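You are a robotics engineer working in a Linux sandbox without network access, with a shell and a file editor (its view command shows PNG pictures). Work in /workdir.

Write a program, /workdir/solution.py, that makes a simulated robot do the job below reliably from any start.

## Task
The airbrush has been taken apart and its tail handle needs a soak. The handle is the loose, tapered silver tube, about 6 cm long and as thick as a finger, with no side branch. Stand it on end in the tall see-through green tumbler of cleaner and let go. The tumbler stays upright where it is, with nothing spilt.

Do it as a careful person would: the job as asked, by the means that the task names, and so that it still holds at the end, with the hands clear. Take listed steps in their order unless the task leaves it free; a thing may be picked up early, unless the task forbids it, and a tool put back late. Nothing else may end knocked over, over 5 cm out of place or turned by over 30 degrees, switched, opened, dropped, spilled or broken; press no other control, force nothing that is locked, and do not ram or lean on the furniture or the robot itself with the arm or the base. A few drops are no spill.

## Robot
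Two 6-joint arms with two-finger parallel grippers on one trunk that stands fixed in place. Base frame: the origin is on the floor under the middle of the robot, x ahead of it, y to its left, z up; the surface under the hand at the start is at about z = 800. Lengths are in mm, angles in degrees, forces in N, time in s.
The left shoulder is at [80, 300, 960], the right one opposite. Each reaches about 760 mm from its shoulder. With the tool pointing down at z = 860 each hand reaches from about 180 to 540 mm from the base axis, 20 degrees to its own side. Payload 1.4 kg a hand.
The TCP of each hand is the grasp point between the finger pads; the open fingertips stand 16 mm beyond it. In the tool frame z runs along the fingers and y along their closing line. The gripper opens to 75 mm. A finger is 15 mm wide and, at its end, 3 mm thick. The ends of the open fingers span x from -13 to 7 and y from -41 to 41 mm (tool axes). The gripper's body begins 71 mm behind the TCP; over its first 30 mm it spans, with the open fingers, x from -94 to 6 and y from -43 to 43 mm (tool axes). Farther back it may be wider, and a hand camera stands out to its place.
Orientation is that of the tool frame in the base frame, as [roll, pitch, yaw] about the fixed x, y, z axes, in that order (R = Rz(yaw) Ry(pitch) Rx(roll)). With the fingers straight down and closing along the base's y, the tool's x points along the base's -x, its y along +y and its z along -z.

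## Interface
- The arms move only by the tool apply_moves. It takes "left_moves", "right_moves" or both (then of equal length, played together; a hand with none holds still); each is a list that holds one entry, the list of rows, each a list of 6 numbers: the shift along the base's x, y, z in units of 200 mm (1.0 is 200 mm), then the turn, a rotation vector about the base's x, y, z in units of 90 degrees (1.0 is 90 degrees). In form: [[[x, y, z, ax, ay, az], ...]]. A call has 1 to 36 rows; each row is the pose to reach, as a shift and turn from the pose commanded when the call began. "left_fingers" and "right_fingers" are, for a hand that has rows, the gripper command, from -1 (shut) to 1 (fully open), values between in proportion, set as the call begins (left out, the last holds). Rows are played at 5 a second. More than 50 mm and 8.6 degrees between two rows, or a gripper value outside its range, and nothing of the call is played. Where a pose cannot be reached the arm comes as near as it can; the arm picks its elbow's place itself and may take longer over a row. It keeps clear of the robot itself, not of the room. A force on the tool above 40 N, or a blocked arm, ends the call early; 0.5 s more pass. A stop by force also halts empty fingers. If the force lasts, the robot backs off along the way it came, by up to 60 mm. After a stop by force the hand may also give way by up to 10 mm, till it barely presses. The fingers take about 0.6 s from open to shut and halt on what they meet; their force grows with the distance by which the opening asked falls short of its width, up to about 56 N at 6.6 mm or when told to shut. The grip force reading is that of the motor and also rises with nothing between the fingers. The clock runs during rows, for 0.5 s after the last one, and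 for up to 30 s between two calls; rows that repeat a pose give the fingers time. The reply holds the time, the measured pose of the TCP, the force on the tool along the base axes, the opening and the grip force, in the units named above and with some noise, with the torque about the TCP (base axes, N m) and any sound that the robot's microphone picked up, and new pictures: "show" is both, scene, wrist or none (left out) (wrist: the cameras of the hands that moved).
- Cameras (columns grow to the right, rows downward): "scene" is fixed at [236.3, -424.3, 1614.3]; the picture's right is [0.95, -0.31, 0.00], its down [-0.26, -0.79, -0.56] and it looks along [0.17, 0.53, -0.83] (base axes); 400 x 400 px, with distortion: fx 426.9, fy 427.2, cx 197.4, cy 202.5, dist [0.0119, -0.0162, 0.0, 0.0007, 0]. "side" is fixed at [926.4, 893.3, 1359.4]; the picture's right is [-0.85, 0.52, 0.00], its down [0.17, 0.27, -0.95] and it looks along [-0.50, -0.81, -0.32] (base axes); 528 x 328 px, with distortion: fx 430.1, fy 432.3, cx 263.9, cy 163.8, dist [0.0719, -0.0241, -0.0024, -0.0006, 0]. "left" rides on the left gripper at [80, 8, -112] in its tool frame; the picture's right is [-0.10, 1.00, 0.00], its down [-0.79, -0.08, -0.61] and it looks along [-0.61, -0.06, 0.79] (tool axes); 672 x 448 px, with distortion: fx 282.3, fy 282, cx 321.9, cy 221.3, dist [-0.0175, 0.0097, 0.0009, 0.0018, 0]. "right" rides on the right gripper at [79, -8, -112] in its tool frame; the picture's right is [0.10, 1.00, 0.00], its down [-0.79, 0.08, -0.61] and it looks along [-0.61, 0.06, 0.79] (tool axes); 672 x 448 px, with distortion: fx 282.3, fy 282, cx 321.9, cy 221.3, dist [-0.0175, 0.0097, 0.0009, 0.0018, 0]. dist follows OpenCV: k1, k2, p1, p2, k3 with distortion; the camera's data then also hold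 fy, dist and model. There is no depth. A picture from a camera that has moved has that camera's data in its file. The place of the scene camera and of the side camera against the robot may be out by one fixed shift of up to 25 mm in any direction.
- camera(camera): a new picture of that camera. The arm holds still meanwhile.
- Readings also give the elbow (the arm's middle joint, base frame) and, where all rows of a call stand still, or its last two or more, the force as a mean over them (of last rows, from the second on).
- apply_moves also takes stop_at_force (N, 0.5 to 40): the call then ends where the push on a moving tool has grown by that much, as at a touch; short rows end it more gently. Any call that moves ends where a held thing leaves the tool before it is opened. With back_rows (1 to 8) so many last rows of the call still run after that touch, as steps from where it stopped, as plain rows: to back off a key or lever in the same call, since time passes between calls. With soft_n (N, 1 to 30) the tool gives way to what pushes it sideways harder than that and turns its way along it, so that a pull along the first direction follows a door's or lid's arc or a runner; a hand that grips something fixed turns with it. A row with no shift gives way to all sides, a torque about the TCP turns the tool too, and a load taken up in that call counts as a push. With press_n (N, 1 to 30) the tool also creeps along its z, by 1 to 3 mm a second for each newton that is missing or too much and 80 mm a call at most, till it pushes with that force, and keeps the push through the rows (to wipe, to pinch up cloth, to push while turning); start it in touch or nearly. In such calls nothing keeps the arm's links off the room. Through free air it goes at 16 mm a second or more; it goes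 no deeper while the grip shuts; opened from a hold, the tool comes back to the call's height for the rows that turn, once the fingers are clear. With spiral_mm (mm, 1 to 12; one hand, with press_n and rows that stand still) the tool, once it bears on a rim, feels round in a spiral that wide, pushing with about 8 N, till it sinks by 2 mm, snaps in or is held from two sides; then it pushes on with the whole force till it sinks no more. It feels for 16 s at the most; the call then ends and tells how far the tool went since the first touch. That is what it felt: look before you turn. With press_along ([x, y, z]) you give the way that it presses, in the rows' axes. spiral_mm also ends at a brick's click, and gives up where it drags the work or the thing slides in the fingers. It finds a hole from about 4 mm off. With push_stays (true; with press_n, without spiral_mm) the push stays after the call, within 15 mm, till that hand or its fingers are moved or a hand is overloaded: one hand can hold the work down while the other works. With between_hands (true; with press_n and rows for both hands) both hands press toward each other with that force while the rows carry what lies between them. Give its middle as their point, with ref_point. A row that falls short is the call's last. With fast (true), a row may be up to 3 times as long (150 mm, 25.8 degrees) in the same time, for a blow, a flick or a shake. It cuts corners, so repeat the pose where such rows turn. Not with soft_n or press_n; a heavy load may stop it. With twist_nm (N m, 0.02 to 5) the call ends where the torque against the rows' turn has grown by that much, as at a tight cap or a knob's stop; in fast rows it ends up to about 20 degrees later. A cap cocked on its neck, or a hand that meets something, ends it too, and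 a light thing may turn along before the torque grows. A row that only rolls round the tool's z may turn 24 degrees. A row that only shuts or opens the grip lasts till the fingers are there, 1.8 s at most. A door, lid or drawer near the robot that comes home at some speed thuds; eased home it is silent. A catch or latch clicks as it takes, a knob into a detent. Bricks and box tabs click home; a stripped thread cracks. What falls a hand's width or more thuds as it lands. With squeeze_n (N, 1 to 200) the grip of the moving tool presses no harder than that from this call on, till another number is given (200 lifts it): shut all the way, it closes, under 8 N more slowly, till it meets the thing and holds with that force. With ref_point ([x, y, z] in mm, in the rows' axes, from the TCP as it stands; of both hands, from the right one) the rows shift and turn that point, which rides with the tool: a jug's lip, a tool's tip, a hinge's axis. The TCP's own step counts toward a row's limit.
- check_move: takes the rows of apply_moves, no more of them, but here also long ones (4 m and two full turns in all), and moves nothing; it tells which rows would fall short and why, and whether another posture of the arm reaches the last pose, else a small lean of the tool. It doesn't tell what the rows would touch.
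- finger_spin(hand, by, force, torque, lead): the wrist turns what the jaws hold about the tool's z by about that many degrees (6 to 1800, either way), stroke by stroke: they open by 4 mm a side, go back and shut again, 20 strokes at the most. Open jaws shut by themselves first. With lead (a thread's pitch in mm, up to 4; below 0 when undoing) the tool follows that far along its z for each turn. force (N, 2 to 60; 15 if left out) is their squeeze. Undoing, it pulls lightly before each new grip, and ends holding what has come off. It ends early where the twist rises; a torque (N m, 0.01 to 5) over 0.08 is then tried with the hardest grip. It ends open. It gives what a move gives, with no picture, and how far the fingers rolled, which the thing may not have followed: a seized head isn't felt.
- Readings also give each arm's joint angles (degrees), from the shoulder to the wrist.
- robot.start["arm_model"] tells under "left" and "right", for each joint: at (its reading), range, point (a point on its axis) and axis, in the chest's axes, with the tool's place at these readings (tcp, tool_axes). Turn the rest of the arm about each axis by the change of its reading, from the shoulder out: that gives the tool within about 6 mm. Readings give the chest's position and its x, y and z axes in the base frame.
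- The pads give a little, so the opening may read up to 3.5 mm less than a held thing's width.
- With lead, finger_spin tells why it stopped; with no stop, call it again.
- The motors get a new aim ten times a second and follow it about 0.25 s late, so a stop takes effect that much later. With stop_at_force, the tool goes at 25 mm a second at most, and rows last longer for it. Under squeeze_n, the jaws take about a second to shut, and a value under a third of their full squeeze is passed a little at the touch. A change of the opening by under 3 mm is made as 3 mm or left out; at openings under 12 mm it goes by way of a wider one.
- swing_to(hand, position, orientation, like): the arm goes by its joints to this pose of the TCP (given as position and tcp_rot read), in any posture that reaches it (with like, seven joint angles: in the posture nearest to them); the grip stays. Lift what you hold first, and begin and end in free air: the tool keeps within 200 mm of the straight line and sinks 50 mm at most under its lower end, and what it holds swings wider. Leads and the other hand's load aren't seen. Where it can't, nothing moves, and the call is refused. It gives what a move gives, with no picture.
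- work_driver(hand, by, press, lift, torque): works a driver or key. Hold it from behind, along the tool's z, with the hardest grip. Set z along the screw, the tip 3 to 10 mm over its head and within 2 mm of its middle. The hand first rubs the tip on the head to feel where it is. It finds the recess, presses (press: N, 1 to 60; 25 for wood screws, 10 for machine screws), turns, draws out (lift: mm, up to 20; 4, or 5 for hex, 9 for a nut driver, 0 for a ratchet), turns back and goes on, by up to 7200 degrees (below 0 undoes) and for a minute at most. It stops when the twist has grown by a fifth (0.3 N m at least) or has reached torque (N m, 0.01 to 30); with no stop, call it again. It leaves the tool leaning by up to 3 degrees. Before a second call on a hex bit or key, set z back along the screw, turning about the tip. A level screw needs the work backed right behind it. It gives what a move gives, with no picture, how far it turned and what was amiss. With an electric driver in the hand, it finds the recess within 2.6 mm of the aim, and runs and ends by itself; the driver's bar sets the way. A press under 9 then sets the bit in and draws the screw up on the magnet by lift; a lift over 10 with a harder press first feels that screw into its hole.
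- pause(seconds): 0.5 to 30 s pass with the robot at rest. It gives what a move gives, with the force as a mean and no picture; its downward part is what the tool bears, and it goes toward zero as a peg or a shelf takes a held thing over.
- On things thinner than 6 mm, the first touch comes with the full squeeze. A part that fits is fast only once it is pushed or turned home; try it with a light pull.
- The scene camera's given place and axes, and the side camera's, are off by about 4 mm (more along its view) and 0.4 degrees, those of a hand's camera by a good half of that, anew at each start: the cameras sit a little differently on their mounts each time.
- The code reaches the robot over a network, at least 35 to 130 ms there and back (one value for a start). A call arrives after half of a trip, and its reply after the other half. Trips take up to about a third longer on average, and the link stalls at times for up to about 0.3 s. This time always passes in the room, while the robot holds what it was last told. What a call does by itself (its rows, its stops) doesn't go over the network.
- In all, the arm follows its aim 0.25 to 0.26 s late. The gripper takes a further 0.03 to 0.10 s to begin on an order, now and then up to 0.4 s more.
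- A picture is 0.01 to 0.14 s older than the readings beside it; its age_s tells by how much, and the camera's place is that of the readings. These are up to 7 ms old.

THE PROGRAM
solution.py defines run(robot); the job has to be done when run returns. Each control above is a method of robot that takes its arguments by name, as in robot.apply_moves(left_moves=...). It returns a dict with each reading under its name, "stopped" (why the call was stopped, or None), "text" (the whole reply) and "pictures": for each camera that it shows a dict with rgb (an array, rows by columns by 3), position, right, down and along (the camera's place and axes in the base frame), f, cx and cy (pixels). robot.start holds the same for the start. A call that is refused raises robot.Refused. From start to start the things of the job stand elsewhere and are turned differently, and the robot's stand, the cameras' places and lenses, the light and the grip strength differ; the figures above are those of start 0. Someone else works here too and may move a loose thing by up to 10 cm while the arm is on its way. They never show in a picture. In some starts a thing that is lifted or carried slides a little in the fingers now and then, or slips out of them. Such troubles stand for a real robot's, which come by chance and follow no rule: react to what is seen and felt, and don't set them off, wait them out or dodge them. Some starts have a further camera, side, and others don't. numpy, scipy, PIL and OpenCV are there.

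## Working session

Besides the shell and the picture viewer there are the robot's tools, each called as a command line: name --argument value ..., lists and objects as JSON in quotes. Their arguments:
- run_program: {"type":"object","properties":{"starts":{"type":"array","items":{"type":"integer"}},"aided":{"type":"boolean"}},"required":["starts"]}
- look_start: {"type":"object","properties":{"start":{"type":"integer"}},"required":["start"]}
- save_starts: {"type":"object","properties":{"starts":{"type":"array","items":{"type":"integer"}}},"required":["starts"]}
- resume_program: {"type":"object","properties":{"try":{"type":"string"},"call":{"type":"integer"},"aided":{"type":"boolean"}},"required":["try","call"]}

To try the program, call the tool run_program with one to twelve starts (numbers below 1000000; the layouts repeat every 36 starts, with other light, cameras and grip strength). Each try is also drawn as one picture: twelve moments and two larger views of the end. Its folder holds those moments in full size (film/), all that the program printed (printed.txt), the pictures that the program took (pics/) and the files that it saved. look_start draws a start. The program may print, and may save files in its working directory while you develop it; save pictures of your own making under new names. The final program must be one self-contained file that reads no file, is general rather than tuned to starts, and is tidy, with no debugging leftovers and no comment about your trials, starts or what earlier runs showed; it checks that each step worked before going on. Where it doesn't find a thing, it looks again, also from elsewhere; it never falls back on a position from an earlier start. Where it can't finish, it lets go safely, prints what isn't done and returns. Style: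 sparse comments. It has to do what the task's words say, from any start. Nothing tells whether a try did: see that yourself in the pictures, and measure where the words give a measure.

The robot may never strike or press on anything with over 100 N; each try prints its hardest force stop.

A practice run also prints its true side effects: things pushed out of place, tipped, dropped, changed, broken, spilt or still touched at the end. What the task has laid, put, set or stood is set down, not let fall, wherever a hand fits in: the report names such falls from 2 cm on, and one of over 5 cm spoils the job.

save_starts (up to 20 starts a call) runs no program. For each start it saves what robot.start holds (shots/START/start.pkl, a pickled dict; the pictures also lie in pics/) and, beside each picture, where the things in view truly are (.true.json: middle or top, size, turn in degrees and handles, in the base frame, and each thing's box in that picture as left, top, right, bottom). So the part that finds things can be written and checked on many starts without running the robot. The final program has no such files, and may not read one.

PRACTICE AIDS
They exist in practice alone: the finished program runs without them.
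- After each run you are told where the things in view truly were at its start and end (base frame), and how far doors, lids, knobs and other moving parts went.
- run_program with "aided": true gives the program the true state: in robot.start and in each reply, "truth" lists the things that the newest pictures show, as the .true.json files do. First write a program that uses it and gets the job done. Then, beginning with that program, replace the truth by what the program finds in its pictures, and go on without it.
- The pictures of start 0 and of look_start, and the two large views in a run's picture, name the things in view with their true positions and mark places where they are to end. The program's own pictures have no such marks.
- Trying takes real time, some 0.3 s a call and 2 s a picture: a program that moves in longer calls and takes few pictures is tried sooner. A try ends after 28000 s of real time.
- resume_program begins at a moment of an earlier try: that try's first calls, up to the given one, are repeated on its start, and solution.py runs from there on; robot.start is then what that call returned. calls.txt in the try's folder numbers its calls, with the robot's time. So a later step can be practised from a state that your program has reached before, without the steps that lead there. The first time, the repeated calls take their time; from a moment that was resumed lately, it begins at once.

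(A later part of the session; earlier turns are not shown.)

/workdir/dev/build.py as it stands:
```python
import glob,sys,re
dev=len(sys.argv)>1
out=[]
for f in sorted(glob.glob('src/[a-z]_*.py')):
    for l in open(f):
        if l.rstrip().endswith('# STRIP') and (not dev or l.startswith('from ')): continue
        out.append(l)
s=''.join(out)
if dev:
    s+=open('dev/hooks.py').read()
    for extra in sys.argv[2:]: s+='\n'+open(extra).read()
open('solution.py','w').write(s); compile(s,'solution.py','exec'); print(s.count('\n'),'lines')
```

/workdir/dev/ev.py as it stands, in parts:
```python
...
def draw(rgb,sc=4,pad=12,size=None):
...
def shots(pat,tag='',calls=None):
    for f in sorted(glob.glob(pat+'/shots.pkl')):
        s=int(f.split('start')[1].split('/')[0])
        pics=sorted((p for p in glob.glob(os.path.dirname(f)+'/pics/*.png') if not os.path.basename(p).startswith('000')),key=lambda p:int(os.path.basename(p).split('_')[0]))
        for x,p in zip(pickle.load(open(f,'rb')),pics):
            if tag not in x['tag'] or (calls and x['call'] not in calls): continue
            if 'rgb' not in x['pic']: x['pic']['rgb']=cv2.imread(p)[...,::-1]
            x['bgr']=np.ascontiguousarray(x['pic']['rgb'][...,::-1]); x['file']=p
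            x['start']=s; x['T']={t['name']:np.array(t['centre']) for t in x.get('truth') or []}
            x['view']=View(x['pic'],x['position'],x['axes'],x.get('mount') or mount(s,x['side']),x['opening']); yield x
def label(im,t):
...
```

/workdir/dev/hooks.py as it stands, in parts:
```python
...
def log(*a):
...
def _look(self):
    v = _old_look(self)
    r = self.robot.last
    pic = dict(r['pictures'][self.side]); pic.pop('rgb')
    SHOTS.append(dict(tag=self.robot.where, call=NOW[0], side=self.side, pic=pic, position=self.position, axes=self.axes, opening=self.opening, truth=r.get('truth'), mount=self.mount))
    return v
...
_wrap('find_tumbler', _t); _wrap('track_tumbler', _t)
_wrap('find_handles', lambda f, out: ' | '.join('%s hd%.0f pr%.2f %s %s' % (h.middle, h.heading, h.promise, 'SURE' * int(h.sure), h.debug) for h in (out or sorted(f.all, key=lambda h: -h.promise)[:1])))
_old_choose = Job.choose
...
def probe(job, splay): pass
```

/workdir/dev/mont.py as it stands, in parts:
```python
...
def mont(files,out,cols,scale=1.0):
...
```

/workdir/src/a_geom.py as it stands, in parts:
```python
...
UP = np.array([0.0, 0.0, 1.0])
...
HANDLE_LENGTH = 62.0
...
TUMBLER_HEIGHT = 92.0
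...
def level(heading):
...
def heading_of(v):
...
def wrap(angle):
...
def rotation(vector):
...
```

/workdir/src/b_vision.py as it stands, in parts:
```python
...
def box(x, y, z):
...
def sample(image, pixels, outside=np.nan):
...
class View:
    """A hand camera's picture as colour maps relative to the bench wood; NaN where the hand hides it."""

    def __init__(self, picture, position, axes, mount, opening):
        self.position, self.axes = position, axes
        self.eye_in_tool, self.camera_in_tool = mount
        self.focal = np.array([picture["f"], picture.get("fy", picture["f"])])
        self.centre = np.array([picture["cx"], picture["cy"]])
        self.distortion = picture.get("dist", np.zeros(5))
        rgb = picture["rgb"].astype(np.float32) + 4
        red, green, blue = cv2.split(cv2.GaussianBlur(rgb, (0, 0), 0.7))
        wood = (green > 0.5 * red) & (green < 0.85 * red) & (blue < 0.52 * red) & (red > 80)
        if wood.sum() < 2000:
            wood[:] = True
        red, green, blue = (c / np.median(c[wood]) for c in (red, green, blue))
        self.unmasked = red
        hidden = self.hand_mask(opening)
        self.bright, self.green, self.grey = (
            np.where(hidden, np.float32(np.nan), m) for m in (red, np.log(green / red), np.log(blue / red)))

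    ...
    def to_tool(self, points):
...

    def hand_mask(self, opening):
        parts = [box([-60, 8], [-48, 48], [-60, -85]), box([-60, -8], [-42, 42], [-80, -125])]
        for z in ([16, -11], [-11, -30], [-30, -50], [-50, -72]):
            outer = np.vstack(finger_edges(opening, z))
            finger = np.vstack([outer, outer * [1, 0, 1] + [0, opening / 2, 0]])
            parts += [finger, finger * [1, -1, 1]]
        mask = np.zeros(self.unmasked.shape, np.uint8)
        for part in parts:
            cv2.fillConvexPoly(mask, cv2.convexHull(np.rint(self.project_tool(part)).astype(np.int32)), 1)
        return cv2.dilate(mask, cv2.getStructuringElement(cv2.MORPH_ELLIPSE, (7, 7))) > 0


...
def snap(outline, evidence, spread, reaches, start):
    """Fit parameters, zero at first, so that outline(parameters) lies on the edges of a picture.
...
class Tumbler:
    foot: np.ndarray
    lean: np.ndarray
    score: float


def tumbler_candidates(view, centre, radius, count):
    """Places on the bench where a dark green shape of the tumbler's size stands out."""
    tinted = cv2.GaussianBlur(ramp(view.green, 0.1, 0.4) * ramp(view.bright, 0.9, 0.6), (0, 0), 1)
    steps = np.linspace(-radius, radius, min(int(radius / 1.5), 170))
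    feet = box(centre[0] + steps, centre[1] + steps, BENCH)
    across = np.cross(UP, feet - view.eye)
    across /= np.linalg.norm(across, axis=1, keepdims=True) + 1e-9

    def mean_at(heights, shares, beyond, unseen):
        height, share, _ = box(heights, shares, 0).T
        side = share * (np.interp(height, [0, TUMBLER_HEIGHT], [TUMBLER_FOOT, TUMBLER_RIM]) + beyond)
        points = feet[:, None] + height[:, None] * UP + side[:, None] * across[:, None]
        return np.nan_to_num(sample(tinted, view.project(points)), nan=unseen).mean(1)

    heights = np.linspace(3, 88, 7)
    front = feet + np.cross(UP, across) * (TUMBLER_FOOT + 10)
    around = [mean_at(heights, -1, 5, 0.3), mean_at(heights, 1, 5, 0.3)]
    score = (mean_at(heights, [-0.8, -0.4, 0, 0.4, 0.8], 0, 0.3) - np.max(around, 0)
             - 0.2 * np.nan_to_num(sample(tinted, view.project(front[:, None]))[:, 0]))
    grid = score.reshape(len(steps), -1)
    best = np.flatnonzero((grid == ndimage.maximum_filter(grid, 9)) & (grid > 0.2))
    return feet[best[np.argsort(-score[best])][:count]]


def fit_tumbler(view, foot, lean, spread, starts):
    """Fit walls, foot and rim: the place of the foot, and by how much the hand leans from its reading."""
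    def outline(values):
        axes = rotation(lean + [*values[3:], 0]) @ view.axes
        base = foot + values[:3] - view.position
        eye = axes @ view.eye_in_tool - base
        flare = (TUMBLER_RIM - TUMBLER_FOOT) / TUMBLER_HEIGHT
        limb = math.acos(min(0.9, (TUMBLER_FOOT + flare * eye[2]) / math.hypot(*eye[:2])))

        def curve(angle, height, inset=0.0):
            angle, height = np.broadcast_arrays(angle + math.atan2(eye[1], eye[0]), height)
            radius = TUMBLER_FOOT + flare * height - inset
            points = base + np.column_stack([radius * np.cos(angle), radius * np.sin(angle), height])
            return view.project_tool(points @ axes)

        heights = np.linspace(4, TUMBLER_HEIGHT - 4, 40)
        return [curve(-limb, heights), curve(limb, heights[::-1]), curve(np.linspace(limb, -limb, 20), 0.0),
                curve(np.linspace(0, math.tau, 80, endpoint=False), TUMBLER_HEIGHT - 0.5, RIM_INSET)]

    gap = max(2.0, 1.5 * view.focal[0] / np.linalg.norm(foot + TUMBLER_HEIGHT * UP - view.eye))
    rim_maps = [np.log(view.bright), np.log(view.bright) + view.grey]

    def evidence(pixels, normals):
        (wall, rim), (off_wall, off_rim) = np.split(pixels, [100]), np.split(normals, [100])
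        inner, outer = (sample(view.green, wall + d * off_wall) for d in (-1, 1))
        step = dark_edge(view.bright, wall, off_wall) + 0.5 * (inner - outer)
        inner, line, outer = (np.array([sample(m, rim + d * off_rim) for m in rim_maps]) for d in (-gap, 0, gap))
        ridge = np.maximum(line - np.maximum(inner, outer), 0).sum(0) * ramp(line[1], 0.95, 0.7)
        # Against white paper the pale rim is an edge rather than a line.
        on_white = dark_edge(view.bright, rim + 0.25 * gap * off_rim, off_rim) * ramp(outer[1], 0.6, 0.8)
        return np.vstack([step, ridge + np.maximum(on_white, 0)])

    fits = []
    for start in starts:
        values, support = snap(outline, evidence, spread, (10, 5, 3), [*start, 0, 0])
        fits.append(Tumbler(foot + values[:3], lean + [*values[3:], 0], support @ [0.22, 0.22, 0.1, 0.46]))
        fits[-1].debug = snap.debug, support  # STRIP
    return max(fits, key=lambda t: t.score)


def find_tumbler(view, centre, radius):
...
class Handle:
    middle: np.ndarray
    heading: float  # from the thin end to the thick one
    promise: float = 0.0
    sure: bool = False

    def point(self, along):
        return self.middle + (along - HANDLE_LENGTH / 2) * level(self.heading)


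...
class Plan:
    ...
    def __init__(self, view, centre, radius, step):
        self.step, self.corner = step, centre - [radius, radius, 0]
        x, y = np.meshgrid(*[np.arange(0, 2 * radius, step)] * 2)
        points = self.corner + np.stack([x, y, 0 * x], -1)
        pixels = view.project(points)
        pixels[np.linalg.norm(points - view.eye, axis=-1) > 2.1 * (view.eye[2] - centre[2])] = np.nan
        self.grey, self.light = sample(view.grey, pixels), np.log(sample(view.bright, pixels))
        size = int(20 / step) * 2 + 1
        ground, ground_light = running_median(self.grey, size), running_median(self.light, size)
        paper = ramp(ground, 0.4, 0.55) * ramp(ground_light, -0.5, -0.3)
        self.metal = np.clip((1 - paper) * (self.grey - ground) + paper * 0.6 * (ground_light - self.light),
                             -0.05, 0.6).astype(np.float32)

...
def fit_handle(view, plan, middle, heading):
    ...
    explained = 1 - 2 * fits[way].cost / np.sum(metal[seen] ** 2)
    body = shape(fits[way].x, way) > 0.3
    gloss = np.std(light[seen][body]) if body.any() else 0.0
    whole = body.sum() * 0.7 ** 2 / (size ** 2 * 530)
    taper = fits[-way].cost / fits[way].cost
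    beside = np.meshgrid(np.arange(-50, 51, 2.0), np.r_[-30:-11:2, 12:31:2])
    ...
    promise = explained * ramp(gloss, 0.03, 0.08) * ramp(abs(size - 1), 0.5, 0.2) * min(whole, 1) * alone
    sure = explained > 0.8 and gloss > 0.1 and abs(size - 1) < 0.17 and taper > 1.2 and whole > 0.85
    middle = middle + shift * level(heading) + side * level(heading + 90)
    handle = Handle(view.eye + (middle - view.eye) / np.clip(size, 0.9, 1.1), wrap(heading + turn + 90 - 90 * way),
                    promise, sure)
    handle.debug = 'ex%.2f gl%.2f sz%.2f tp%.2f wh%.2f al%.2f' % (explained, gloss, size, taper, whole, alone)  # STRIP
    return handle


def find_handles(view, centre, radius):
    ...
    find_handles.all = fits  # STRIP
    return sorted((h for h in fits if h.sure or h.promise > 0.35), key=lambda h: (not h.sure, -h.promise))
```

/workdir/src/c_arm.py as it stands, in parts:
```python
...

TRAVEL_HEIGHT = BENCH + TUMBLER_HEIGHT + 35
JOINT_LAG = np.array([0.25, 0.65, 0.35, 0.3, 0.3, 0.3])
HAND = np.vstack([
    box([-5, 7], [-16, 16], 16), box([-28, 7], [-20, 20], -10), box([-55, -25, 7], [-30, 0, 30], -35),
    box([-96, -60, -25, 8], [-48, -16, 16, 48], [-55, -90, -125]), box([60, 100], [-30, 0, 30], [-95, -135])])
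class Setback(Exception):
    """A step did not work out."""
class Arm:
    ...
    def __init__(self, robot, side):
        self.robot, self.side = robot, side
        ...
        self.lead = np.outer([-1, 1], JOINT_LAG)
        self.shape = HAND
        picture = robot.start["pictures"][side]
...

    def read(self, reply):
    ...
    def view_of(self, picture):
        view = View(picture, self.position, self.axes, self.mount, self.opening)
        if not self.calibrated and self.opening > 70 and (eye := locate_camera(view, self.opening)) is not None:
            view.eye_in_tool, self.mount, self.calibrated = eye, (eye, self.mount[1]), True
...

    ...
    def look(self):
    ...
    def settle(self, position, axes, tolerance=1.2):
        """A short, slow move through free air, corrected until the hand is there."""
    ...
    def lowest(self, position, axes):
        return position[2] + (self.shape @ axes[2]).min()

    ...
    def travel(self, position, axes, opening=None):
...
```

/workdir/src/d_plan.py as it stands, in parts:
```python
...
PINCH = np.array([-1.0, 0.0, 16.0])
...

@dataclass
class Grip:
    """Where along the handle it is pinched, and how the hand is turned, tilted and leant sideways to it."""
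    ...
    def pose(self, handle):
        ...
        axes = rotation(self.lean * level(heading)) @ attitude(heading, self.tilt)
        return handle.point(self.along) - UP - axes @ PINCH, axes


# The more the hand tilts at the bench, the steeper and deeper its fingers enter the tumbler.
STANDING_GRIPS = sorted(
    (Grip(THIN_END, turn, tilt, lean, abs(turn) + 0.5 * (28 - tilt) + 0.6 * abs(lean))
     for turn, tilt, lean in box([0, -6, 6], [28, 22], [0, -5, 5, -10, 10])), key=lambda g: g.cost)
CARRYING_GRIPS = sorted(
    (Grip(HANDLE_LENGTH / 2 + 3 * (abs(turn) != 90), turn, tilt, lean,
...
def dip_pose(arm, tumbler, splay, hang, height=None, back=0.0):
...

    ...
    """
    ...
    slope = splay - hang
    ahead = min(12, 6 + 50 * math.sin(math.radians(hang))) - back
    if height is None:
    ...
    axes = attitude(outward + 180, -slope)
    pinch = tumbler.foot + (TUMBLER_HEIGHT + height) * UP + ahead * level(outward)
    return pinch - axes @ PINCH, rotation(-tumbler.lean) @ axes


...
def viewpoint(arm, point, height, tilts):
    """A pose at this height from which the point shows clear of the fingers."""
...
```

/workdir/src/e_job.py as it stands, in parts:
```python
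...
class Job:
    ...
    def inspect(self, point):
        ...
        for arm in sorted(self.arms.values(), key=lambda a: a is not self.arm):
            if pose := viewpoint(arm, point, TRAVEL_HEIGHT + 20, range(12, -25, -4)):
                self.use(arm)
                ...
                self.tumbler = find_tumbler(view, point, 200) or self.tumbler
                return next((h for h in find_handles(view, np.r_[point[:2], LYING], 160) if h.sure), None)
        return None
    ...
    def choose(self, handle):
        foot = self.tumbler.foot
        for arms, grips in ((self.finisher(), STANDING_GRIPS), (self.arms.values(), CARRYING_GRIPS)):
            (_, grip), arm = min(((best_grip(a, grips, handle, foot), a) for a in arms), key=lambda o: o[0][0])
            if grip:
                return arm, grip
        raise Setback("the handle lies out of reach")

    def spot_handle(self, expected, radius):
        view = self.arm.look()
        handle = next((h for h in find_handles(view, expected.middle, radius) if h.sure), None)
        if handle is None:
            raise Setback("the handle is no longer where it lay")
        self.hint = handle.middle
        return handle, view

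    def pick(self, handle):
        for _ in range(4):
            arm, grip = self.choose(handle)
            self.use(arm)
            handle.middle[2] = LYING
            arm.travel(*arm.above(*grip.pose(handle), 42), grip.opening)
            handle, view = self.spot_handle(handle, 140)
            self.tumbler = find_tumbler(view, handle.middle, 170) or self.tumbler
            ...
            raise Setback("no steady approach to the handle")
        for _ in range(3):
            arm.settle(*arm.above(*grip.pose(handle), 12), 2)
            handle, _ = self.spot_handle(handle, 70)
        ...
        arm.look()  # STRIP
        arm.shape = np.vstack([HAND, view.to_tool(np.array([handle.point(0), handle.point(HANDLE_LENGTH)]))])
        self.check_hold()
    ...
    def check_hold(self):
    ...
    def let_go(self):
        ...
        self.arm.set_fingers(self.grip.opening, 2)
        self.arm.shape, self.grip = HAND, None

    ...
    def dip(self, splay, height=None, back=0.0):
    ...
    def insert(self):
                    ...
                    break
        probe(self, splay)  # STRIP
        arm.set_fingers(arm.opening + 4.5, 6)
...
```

```bash
cd /workdir && grep "insert/look\|_tumbler\|lay_down/touch" runs/012_start7/log.txt | grep -v REJECTEDX | cut -c1-150 | sed -n '4,60p'; echo; grep -B2 -A1 "insert/look" runs/012_start13/log.txt | head -12| cut -c1-150; echo; head -24 runs/012_start4/log.txt | grep find_ | cut -c1-250
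```

```text
 30  59.7   r insert/look [496.3  86.5 999.4] w8.2   A[502.0  65.0 950.0] y141.0 t30 R[551.0 131.0 846.0] y70.0 t0
 30  59.7 find_tumbler [566.2 169.9 813.7] lean[-0.9  0.9] sc0.52 [0.7 0.6 0.7 0.4] ok
 36  70.9   r insert/look [562.6 165.8 972.7] w8.2   A[580.0 154.0 918.0] y143.0 t9 R[551.0 131.0 846.0] y70.0 t0
 36  70.9 track_tumbler [567.5 170.1 812.6] lean[-3.7  1.6] sc0.25 [0.2 0.5 0.0 0.2] REJECTED
 39  81.9   r lay_down/touch_down/follow [ 530.8 -124.7  830.0] w8.2  
 40  83.1   r lay_down/touch_down/follow [ 529.0 -124.7  826.0] w8.2  
 41  84.3   r lay_down/touch_down/follow [ 529.1 -124.4  822.6] w8.2  
 42  85.5   r lay_down/touch_down/follow [ 529.9 -123.9  819.9] w8.2  
 43  86.7   r lay_down/touch_down/follow [ 530.1 -124.1  819.5] w8.1  
 47  97.8 find_tumbler [ 615.3 -128.1  801.0] lean[0.6 0.4] sc0.12 [0.1 0.0 0.0 0.2] REJECTED
 49 102.4 find_tumbler [547.4 144.3 812.3] lean[-0.7  7.0] sc0.73 [0.8 0.8 0.6 0.7] ok
 51 107.6 find_tumbler None
 53 116.5 find_tumbler [ 564.2 -133.3  792.4] lean[2.2 3.0] sc0.16 [0.0 0.4 0.2 0.1] REJECTED
 75 153.7   r insert/look [ 490.9   92.5 1006.4] w8.2   A[502.0  74.0 958.0] y57.0 t27 R[551.0 132.0 846.0] y177.0 t1
 75 153.7 find_tumbler [552.7 155.9 812.7] lean[-4.0  2.6] sc0.52 [0.7 0.8 0.7 0.3] ok
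 77 158.7   r insert/look [552.8 155.0 979.9] w8.2   A[565.0 143.0 926.0] y59.0 t11 R[549.0 132.0 846.0] y180.0 t1
 77 158.7 track_tumbler [550.7 153.9 811.1] lean[-4.5  2.0] sc0.22 [0.5 0.4 0.0 0.1] REJECTED
 80 169.7   r lay_down/touch_down/follow [ 532.5 -121.8  830.7] w8.1  
 81 170.7   r lay_down/touch_down/follow [ 531.8 -122.8  825.7] w7.9  
 82 171.9   r lay_down/touch_down/follow [ 530.6 -122.4  823.2] w7.9  
 83 173.1   r lay_down/touch_down/follow [ 530.9 -121.8  820.7] w7.9  
 84 174.4   r lay_down/touch_down/follow [ 530.7 -121.2  820.0] w7.9  
 88 185.6 find_tumbler [538.0  11.3 800.7] lean[ 0.7 -0.2] sc0.07 [0.1 0.1 0.0 0.1] REJECTED
 90 194.4 find_tumbler [ 559.0 -111.3  797.7] lean[-2.9 -2.0] sc0.22 [0.0 0.8 0.2 0.0] REJECTED
115 236.1   r insert/look [ 495.6  102.0 1008.4] w7.9   A[504.0  84.0 958.0] y77.0 t25 R[551.0 133.0 846.0] y-164.0 t1
115 236.1 find_tumbler [543.8 152.4 823.4] lean[-4.1  4.2] sc0.62 [0.7 0.7 0.6 0.5] ok
119 243.1   r insert/look [543.4 152.1 989.7] w7.9   A[558.0 139.0 934.0] y75.0 t12 R[549.0 133.0 846.0] y-162.0 t1
119 243.1 track_tumbler [541.7 153.2 825.6] lean[-6.7  6.9] sc0.51 [0.6 0.6 0.0 0.5] ok
121 245.3   r insert/look [541.3 153.2 993.7] w7.9   A[557.0 139.0 940.0] y75.0 t12 R[550.0 135.0 846.0] y-161.0 t1
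121 245.3 track_tumbler [542.7 151.1 829.2] lean[-6.0  3.5] sc0.57 [0.6 0.5 0.0 0.7] ok
123 247.7   r insert/look [540.7 149.5 994.9] w7.9   A[554.0 140.0 940.0] y76.0 t12 R[550.0 133.0 846.0] y-161.0 t1
123 247.7 track_tumbler [539.6 150.9 830.4] lean[-4.4  4.7] sc0.57 [0.5 0.5 0.0 0.7] ok
127 254.5   r insert/look [539.6 151.4 964.3] w7.9   A[553.0 136.0 911.0] y76.0 t15 R[551.0 133.0 846.0] y-159.0 t1
127 254.5 track_tumbler [540.4 150.8 827.8] lean[-5.8  4.5] sc0.64 [0.8 0.8 0.0 0.6] ok
131 258.7   r insert/look [540.4 150.8 959.0] w7.9   A[554.0 139.0 905.0] y76.0 t14 R[550.0 134.0 846.0] y-158.0 t1
131 258.7 track_tumbler [541.9 149.5 828.6] lean[-5.7  3.8] sc0.64 [0.8 0.7 0.0 0.6] ok
136 267.1   r insert/look [542.7 150.2 938.9] w7.9   A[556.0 138.0 887.0] y76.0 t15 R[550.0 134.0 846.0] y-156.0 t1
136 267.1 track_tumbler [540.4 152.0 826.3] lean[-4.6  4.3] sc0.64 [0.8 0.7 0.0 0.7] ok
140 272.8   r insert/look [541.3 151.3 932.4] w7.9   A[556.0 138.0 880.0] y76.0 t15 R[550.0 135.0 846.0] y-154.0 t1
140 272.8 track_tumbler [542.3 152.0 825.7] lean[-5.1  3.1] sc0.71 [0.8 0.7 0.3 0.8] ok
146 280.7   r insert/look [541.4 152.8 911.4] w7.9   A[556.0 138.0 860.0] y76.0 t16 R[551.0 135.0 846.0] y-154.0 t0
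146 280.7 track_tumbler [540.2 153.6 824.7] lean[-5.6  4.2] sc0.66 [0.7 0.7 0.8 0.6] ok
148 283.6   r insert/look [541.5 153.0 911.6] w12.0   A[555.0 139.0 835.0] y71.0 t17 R[551.0 134.0 846.0] y-154.0 t1
151 289.0   r insert/look [540.7 153.6 959.2] w12.0   A[555.0 139.0 835.0] y70.0 t18 R[551.0 135.0 846.0] y-154.0 t0
153 291.2   r insert/look [518.5 132.6 994.7] w74.5   A[555.0 139.0 835.0] y70.0 t18 R[551.0 135.0 846.0] y-154.0 t0

 24  60.9   r insert/travel/follow [423.9 101.7 996.7] w8.2  
 25  61.6   r insert/travel/follow [423.4 102.3 996.9] w8.2  
 26  62.4   r insert/look [423.3 102.3 997.0] w8.2   A[420.0  99.0 966.0] y142.0 t29 R[478.0 159.0 846.0] y91.0 t0
 26  62.4 find_tumbler [472.3 165.5 795.0] lean[-1.1  5.8] sc0.56 [0.7 0.8 0.6 0.4] ok
 27  66.3   r insert/settle/follow [470.9 164.5 959.0] w8.2  
 28  67.9   r insert/settle/follow [472.7 164.2 962.9] w8.2  
 29  68.7   r insert/look [472.8 164.2 962.8] w8.2   A[476.0 166.0 930.0] y144.0 t13 R[478.0 159.0 846.0] y91.0 t0
 29  68.7 track_tumbler [473.4 168.0 795.7] lean[-1.9  6.5] sc0.07 [0.0 0.2 0.0 0.1] REJECTED
--
 63 148.8   r pick/look [477.9 -19.7 865.4] w8.2   A[480.0  -3.0 854.0] y3.0 t93 R[478.0 159.0 846.0] y91.0 t0
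 64 156.6   r insert/travel/follow [422.7 100.5 992.8] w8.2  
 65 157.4   r insert/look [422.7 100.5 992.9] w8.2   A[420.0  97.0 961.0] y173.0 t31 R[478.0 159.0 846.0] y91.0 t0

  3   6.7 find_tumbler [472.5  62.6 803.1] lean[-2.3  2.0] sc0.76 [0.8 0.7 0.8 0.8] ok
  3   6.7 find_handles [807.1 -44.2 809.2] hd-145 pr0.39 SURE ex0.81 gl0.19 sz1.01 tp1.27 wh1.14 al0.48 | [ 569.9 -101.8  831.5] hd88 pr0.88  ex0.94 gl0.13 sz1.19 tp1.47 wh1.08 al0.94 | [497.0 162.1 810.6] hd73 pr0.55  ex0.63 gl0.25 sz1.02 tp1.01 wh1
  5  11.8 find_tumbler [476.3  58.4 802.9] lean[-1.7  2.3] sc0.79 [0.8 0.7 0.8 0.8] ok
  5  11.8 find_handles [ 581.6 -102.0  817.0] hd88 pr0.86 SURE ex0.94 gl0.15 sz1.06 tp1.24 wh1.04 al0.92
  7  20.5 find_handles [ 582.8 -105.2  808.1] hd91 pr0.80 SURE ex0.92 gl0.37 sz1.02 tp1.49 wh1.01 al0.87 | [577.7 -50.5 820.7] hd-24 pr0.48  ex0.50 gl0.23 sz1.09 tp1.09 wh1.02 al0.95
  7  20.5 find_tumbler [ 597.9 -121.7  792.3] lean[ 4.9 -1.2] sc0.43 [0.8 0.6 0.7 0.1] ok
  9  29.2 find_tumbler [474.2  60.8 803.6] lean[-1.6  2.4] sc0.79 [0.8 0.8 0.8 0.8] ok
  9  29.2 find_handles [583.0 -98.9 814.9] hd88 pr0.85  ex0.94 gl0.16 sz1.05 tp1.11 wh1.05 al0.90 | [565.5 -50.9 824.8] hd-19 pr0.44  ex0.48 gl0.12 sz1.11 tp1.04 wh1.05 al0.93 | [735.6 -40.9 800.1] hd139 pr0.37  ex0.59 gl0.12 sz0.98 tp1.20 wh0.94 al0
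 11  32.8 find_tumbler [472.3  62.4 803.6] lean[-2.3  2.3] sc0.77 [0.8 0.7 0.8 0.8] ok
 11  32.8 find_handles [823.4 -42.3 799.8] hd-145 pr0.41 SURE ex0.81 gl0.20 sz0.98 tp1.32 wh1.15 al0.51 | [ 570.8 -102.4  831.5] hd88 pr0.87  ex0.94 gl0.13 sz1.20 tp1.40 wh1.07 al0.92 | [504.1 173.8 801.3] hd-107 pr0.52  ex0.61 gl0.24 sz0.99 tp1.04 w
```

```bash
cd /workdir && cat > dev/t6.py <<'E'
from ev import *
ims=[]
for a in sys.argv[1:]:
    r,c=a.split(':')
    for x in shots('runs/'+r,'',[int(i) for i in c.split(',')]):
        v=x['view'];T=x['T'].get('rinse tumbler')-[0,0,46]
        find_tumbler(v,T,150); t=find_tumbler.best
        if t is None: ims.append(label(x['bgr'][:300,170:470],x['call']));continue
        snap.debug,sup=t.debug
        print(x['start'],x['call'],t.foot-T,t.lean[:2],sup,'%.2f'%t.score)
        ims.append(label(draw(x['pic']['rgb'],pad=30,size=380),x['call']))
mont(ims,'view/a.png',4,1)
E
python3 dev/t6.py 012_start7:30,36,75,115 012_start13:26,29 008_start0:19,25
```

```text
7 30 [ 15.0  38.7  13.7] [-0.9  0.9] [ 0.7  0.5  0.7  0.4] 0.52
7 75 [  2.0  23.9  12.6] [-4.0  2.5] [ 0.7  0.8  0.7  0.3] 0.52
7 115 [-7.4 19.0 23.4] [-4.2  4.2] [ 0.7  0.7  0.7  0.6] 0.63
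13 26 [  0.4  11.1   0.9] [ 1.8  2.6] [ 0.6  0.7  0.6  0.4] 0.53
13 29 [ 1.6  4.0  7.0] [ 1.7  3.8] [ 0.8  0.6  0.0  0.5] 0.56
0 19 [-7.8 -6.8 -3.1] [-4.3  2.5] [ 0.7  0.8  0.5  0.3] 0.50
0 25 [ 0.1 -1.5  1.8] [-1.0  0.3] [ 0.7  0.6  0.0  0.5] 0.51
```

View /workdir/view/a.png

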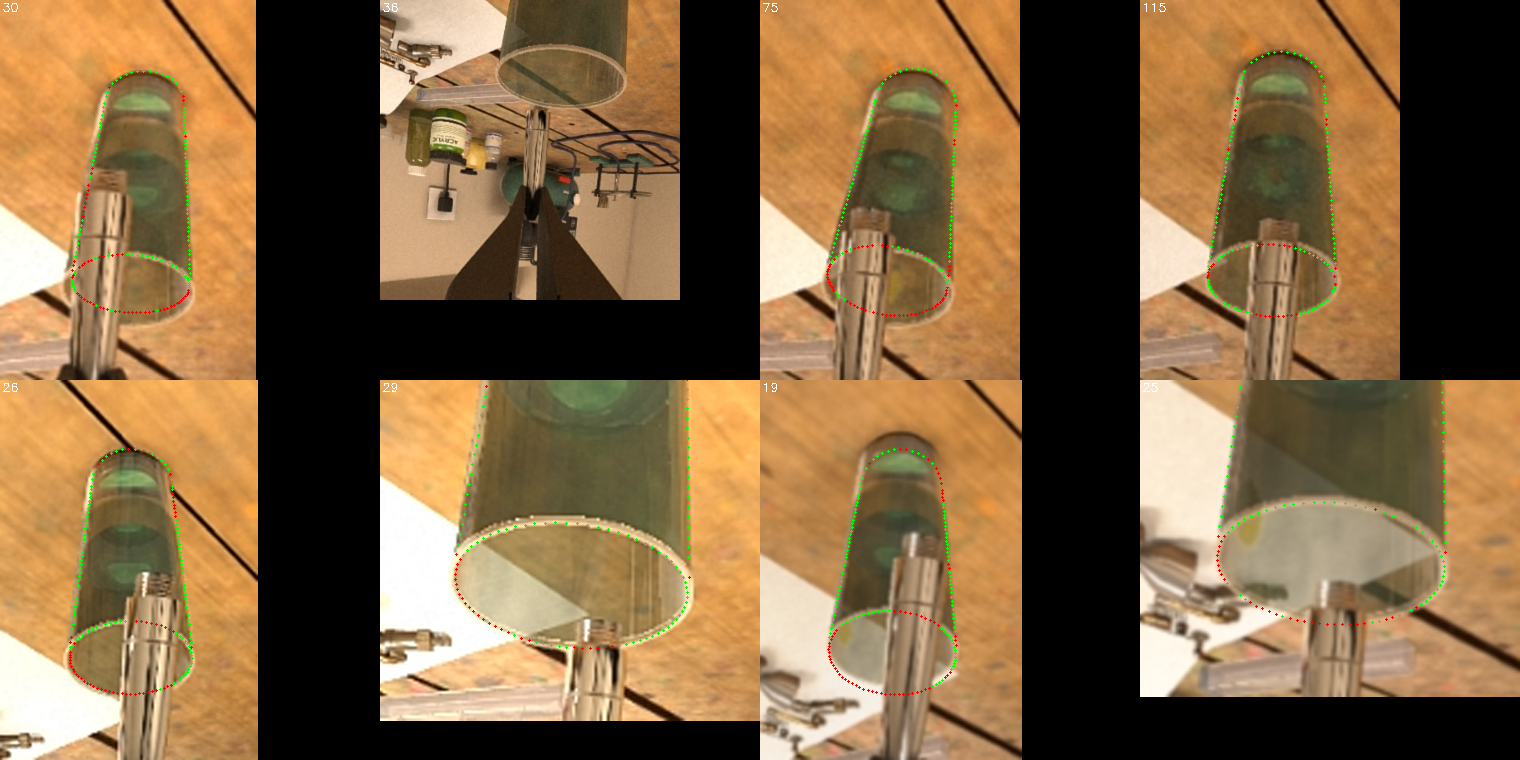

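```bash
cd /workdir && python3 - <<'E'
s=open('src/b_vision.py').read()
s=s.replace("def __init__(self, picture, position, axes, mount, opening):","def __init__(self, picture, position, axes, mount, opening, load=None):")
s=s.replace("hidden = self.hand_mask(opening)","hidden = self.hand_mask(opening, load)").replace("def hand_mask(self, opening):","def hand_mask(self, opening, load):")
s=s.replace("""        mask = np.zeros(self.unmasked.shape, np.uint8)
""","""        if load is not None:
            parts.append(np.vstack([end + box([-3, 3], [-8, 8], [-3, 3]) for end in load]))
        mask = np.zeros(self.unmasked.shape, np.uint8)
""")
s=s.replace('''    lean: np.ndarray
    score: float
''','''    lean: np.ndarray  # the turn from the hand's read attitude to its true one
    score: float = 0.0
''')
s=s.replace("def tumbler_candidates(view, centre, radius, count):","def tumbler_candidates(view, centre, radius, count):")
a=s.index('def fit_tumbler'); b=s.index('        eye = axes @ view.eye_in_tool - base')
s=s[:a]+'''def fit_tumbler(view, guess, pivot, spread):
    """Fit walls, foot and rim, with the hand free to lean about the pivot."""
    def placed(values):
        lever = pivot - view.position
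        return Tumbler(guess.foot + values[:3] + np.cross(np.radians([*values[3:], 0]), lever),
                       guess.lean + [*values[3:], 0])

    def outline(values):
        tumbler = placed(values)
        axes = rotation(tumbler.lean) @ view.axes
        base = tumbler.foot - view.position
'''+s[b:]
s=s.replace("np.linalg.norm(foot + TUMBLER_HEIGHT * UP - view.eye))","np.linalg.norm(ray))").replace("    gap = max(2.0, 1.5","    ray = guess.foot + TUMBLER_HEIGHT * UP - view.eye\n    gap = max(2.0, 1.5")
a=s.index('    fits = []\n    for start in starts'); b=s.index('@dataclass\nclass Handle')
s=s[:a]+'''    def attempt(start):
        values, support = snap(outline, evidence, spread, (6 * gap, 5, 3), start)
        attempt.debug[tuple(values)] = snap.debug, support  # STRIP
        return min(support @ [0.2, 0.2, 0.1, 0.5], 1.6 * support[3]) - 0.003 * np.sum((values / spread) ** 2), values

    attempt.debug = {}  # STRIP
    hops = [np.r_[a * ray + b * UP, 0, 0] for a in (-0.07, 0, 0.07) for b in (-7, 0, 7)]
    score, values = -1, np.zeros(5)
    for _ in range(3):
        last = score
        score, values = max([(score, values), *(attempt(values + hop) for hop in hops)], key=lambda fit: fit[0])
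        if score < max(last + 0.02, 0.2):
            break
    tumbler = placed(values)
    tumbler.score = score
    tumbler.debug = attempt.debug[tuple(values)]  # STRIP
    return tumbler


def find_tumbler(view, centre, radius):
    wrist = view.position - 200 * view.axes[:, 2]
    find_tumbler.best = None  # STRIP
    for foot in tumbler_candidates(view, centre, radius, 3):
        fit = fit_tumbler(view, Tumbler(foot, np.zeros(3)), wrist, [60, 60, 9, 4, 4])
        find_tumbler.best = fit if fit.score > getattr(find_tumbler.best, 'score', -1) else find_tumbler.best  # STRIP
        if fit.score > 0.45:
            return fit
    return None


def track_tumbler(view, known):
    fit = fit_tumbler(view, known, known.foot + TUMBLER_HEIGHT * UP, [8, 8, 8, 1.5, 1.5])
    track_tumbler.best = fit  # STRIP
    return fit if fit.score > 0.35 else None


'''+s[b:]
s=s.replace("""    promise: float = 0.0
    sure: bool = False
""","""    promise: float = 0.0
    fits: bool = False
    tapers: bool = False
""")
s=s.replace("sure = explained > 0.8 and gloss > 0.1 and abs(size - 1) < 0.17 and taper > 1.2 and whole > 0.85","matches = explained > 0.84 and gloss > 0.09 and abs(size - 1) < 0.15 and whole > 0.85")
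s=s.replace("promise, sure)","promise, matches, taper > 1.25)")
s=s.replace("return sorted((h for h in fits if h.sure or h.promise > 0.35), key=lambda h: (not h.sure, -h.promise))","return sorted((h for h in fits if h.fits or h.promise > 0.4), key=lambda h: -h.promise)")
s=s.replace("""        self.metal = np.clip(""","""        self.grey[(sample(view.green, pixels) > 0.15 + 0.4 * self.grey) & (self.light < -0.3)] = np.nan  # STRIP
        self.metal = np.clip(""") if 0 else s
open('src/b_vision.py','w').write(s)

s=open('src/c_arm.py').read()
s=s.replace("TUMBLER_HEIGHT + 35","TUMBLER_HEIGHT + 50").replace("self.shape = HAND","self.load = None")
s=s.replace("self.mount, self.opening)\n        if not","self.mount, self.opening, self.load)\n        if not")
s=s.replace("        return position[2] + (self.shape @ axes[2]).min()","        shape = HAND if self.load is None else np.vstack([HAND, self.load])\n        return position[2] + (shape @ axes[2]).min()")
open('src/c_arm.py','w').write(s)

s=open('src/d_plan.py').read()
s=s.replace("ahead = min(12, 6 + 50 * math.sin(math.radians(hang))) - back","ahead = min(12, 6 + 50 * math.sin(math.radians(hang)))")
s=s.replace("+ ahead * level(outward)\n","+ ahead * level(outward) + back * level(outward - 140)\n")
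open('src/d_plan.py','w').write(s)

s=open('src/e_job.py').read()
s=s.replace("160) if h.sure)","160) if h.fits)").replace("radius) if h.sure)","radius) if h.fits and h.tapers)")
s=s.replace("arm.shape = np.vstack([HAND, view.to_tool(np.array([handle.point(0), handle.point(HANDLE_LENGTH)]))])","arm.load = grip.ends()")
s=s.replace("self.arm.shape, self.grip = HAND, None","self.arm.load = self.grip = None").replace("arm.shape, self.grip = HAND, None","arm.load = self.grip = None")
s=s.replace("TRAVEL_HEIGHT + 20, range(12, -25, -4)","TRAVEL_HEIGHT + 10, range(12, -25, -4)")
a=s.index("        for _ in range(3):\n            expected"); b=s.index("        probe(self")
s=s[:a]+'''        foot = self.tumbler.foot
        beside = foot + 46 * UP + 75 * level(heading_of(foot - arm.linkage.origin) - 90)
        arm.travel(*viewpoint(arm, beside, TRAVEL_HEIGHT + 55, range(-20, -60, -4)))
        view = arm.look()
        self.check_hold()
        tumbler = find_tumbler(view, foot, 180)
        if tumbler is None:
            raise Setback("the tumbler is no longer where it stood")
        self.tumbler = tumbler
        for height, back in ((80, 80), (70, 0), (30, 0), (6, 0), (None, 0)):
            for _ in range(3):
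                arm.settle(*self.dip(splay - back / 6, height, back), 6 if back else 2.5 if height else 1.5)
                view = arm.look()
                self.check_hold()
                tumbler = track_tumbler(view, self.tumbler)
                if tumbler is None:
                    raise Setback("the tumbler is no longer where it stood")
                self.tumbler = tumbler
                log('dip', height, self.dip(splay, height)[0] - arm.position)  # STRIP
                if back or np.linalg.norm(self.dip(splay, height)[0] - arm.position) < 4:
                    break
'''+s[b:]
open('src/e_job.py','w').write(s)

s=open('src/d_plan.py').read()
s=s.replace('''        return handle.point(self.along) - UP - axes @ PINCH, axes
''','''        return handle.point(self.along) - UP - axes @ PINCH, axes

    def ends(self):
        """The thin and the thick end of the held handle, in the tool frame."""
        axes = self.pose(Handle(np.zeros(3), wrap(4 * self.turn) / -4))[1]
        way = (level(wrap(4 * self.turn) * 0) + 0.05 * UP) @ axes
        return PINCH + np.outer([-self.along, HANDLE_LENGTH - self.along], way)
'''.replace("level(wrap(4 * self.turn) * 0) + 0.05 * UP","level(0) + 0.05 * UP"))
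open('src/d_plan.py','w').write(s)
s=open('dev/hooks.py').read()
s=s.replace("'SURE' * int(h.sure)","'FITS' * int(h.fits)").replace("mount=self.mount))","mount=self.mount, load=self.load))")
open('dev/hooks.py','w').write(s)
s=open('dev/ev.py').read()
s=s.replace("x['opening']); yield x","x['opening'],x.get('load')); yield x")
open('dev/ev.py','w').write(s)
E
cat > dev/t7.py <<'E'
from ev import *
from d_plan import *
E=[]
last=None
for x in shots('runs/'+sys.argv[1],'insert'):
    if x['opening']>10 or len(x['T'])==0: last=None; continue
    load=STANDING_GRIPS[0].ends()
    v=View(x['pic'],x['position'],x['axes'],x['mount'],x['opening'],load); T=x['T']['rinse tumbler']; A=x['T']['airbrush handle']; t0=time.time()
    if last is None or np.linalg.norm(A-T)>135 and x['call']>call+3 or x['start']!=st: find_tumbler(v,T-46*UP,150); t=find_tumbler.best; print('\n',x['start'],x['call'],end=': ')
    else: track_tumbler(v,last); t=track_tumbler.best
    st,call=x['start'],x['call']
    if t is None: print('none',end=''); continue
    last=t; d=v.position+rotation(t.lean)@v.axes@load.mean(0)-t.foot-46*UP
    h=heading_of(v.axes[:,2]); B=np.array([level(h),level(h+90),UP])
    print('(%3.0f %3.0f %3.0f)'%tuple(B@(d-(A-T))),'l%2.0f,%2.0f'%tuple(t.lean[:2]),'%.2f'%t.score,end=' | ')
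print('%.1fs'%(time.time()-t0))
E
python3 dev/t7.py '012*'
```

```text
 1 23: (-11   1   3) l-1,-5 0.56 | (  2  -0  -3) l-3,-5 0.62 | (  2  -1  -2) l-3,-5 0.56 | (  2  -1  -3) l-3,-4 0.53 | (  1  -1  -2) l-3,-4 0.67 | ( -0  -0  -1) l-4,-4 0.63 | ( -1   0   0) l-3,-5 0.67 | 
 10 26: ( 18   6   4) l-1, 2 0.12 | ( 24   4  16) l-0, 2 0.16 | ( 26   5  15) l-0, 2 0.14 | ( 11   2  16) l-1, 2 0.20 | (  1   0  -1) l-4, 2 0.67 | (  1   0  -1) l-4, 2 0.62 | 
 11 28: (-16   5   4) l-2,-4 0.32 | ( -1  -2  -2) l-4,-3 0.40 | ( -0  -1  -3) l-5,-3 0.45 | ( -1  -1  -2) l-5,-3 0.50 | ( -0  -1  -1) l-4,-3 0.57 | ( -1  -1  -1) l-5,-3 0.72 | 
 12 30: (  4  -6  -5) l-0, 3 0.51 | (  4  -0  -5) l-2, 3 0.64 | (  4   1  -4) l-2, 3 0.57 | (  2   0  -3) l-2, 3 0.57 | (  2   1  -3) l-3, 3 0.61 | (  1   1  -2) l-2, 3 0.55 | 
 13 26: (-24  -2  14) l 1, 1 0.46 | ( -5  -1   2) l 1, 4 0.47 | 
 13 65: (-30  -7  11) l 5,-0 0.35 | (-14  -1   7) l 6,-0 0.44 | (  2   1  -2) l 3, 3 0.41 | (  2  -0  -2) l 2, 4 0.53 | (  2   0  -2) l 2, 4 0.62 | (  1   0  -1) l 2, 4 0.65 | (  1   1  -0) l 2, 4 0.58 | 
 14 31: ( 10  -1   3) l-5,-1 0.62 | (  5  -1  -3) l-3,-3 0.57 | (  5  -0  -4) l-2,-3 0.60 | (  2   0  -2) l-2,-4 0.59 | (  2  -0  -2) l-2,-3 0.59 | (  1   0  -2) l-2,-4 0.59 | 
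 3 21: ( -6   2   5) l-2, 3 0.30 | (  2   1  -2) l-1, 4 0.41 | (  2   0  -2) l-1, 3 0.43 | (  2   1  -2) l-1, 4 0.51 | (  1   1   0) l 0, 3 0.55 | (  0   1  -0) l-0, 3 0.76 | 
 4 41: (  8  -2  -3) l-2, 3 0.64 | (  2   0  -3) l-3, 3 0.68 | (  2   0  -2) l-2, 3 0.64 | (  1   0  -2) l-2, 3 0.61 | (  0  -0  -1) l-2, 3 0.65 | (  1   0  -1) l-2, 3 0.66 | 
 6 20: (  5  -0  -3) l-2,-2 0.63 | (  3  -1  -3) l-2,-2 0.60 | (  2  -1  -2) l-2,-2 0.51 | (  2  -0  -3) l-3,-1 0.52 | (  1  -1  -1) l-2,-2 0.64 | 
 7 30: ( -6   1   8) l-6, 6 0.54 | (  2  -1  -2) l-6, 4 0.50 | 
 7 75: ( -4   0   2) l-4, 4 0.59 | (  1   2  -3) l-6, 3 0.62 | (  2   1  -2) l-5, 4 0.65 | (  3  -0  -2) l-6, 5 0.61 | (  1   4  -3) l-6, 3 0.60 | (  0  -3  -3) l-5, 5 0.59 | (  3  -0  -2) l-6, 5 0.67 | (  0   1  -2) l-6, 4 0.67 | (  0  -1  -2) l-5, 5 0.65 | ( -1   2  -1) l-5, 3 0.72 | (  0   0  -1) l-6, 4 0.64 | 
 8 21: ( -7   7   7) l-3,-1 0.59 | (  1   0  -2) l-1,-1 0.62 | (  2   1  -3) l-1,-0 0.61 | ( -1   0  -1) l-0,-1 0.63 | ( -0   0  -1) l-1, 0 0.65 | ( -1   0   0) l-1,-0 0.63 | 
 9 53: ( -3  -3  -1) l-0, 0 0.51 | (  1   0  -1) l 0, 1 0.51 | (  1  -1  -1) l 0, 2 0.49 | ( -0  -0  -1) l-0, 1 0.57 | (  0   0   1) l 0, 2 0.70 | 0.3s
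```

```bash
cd /workdir && python3 dev/build.py dev
```

```text
967 lines
```

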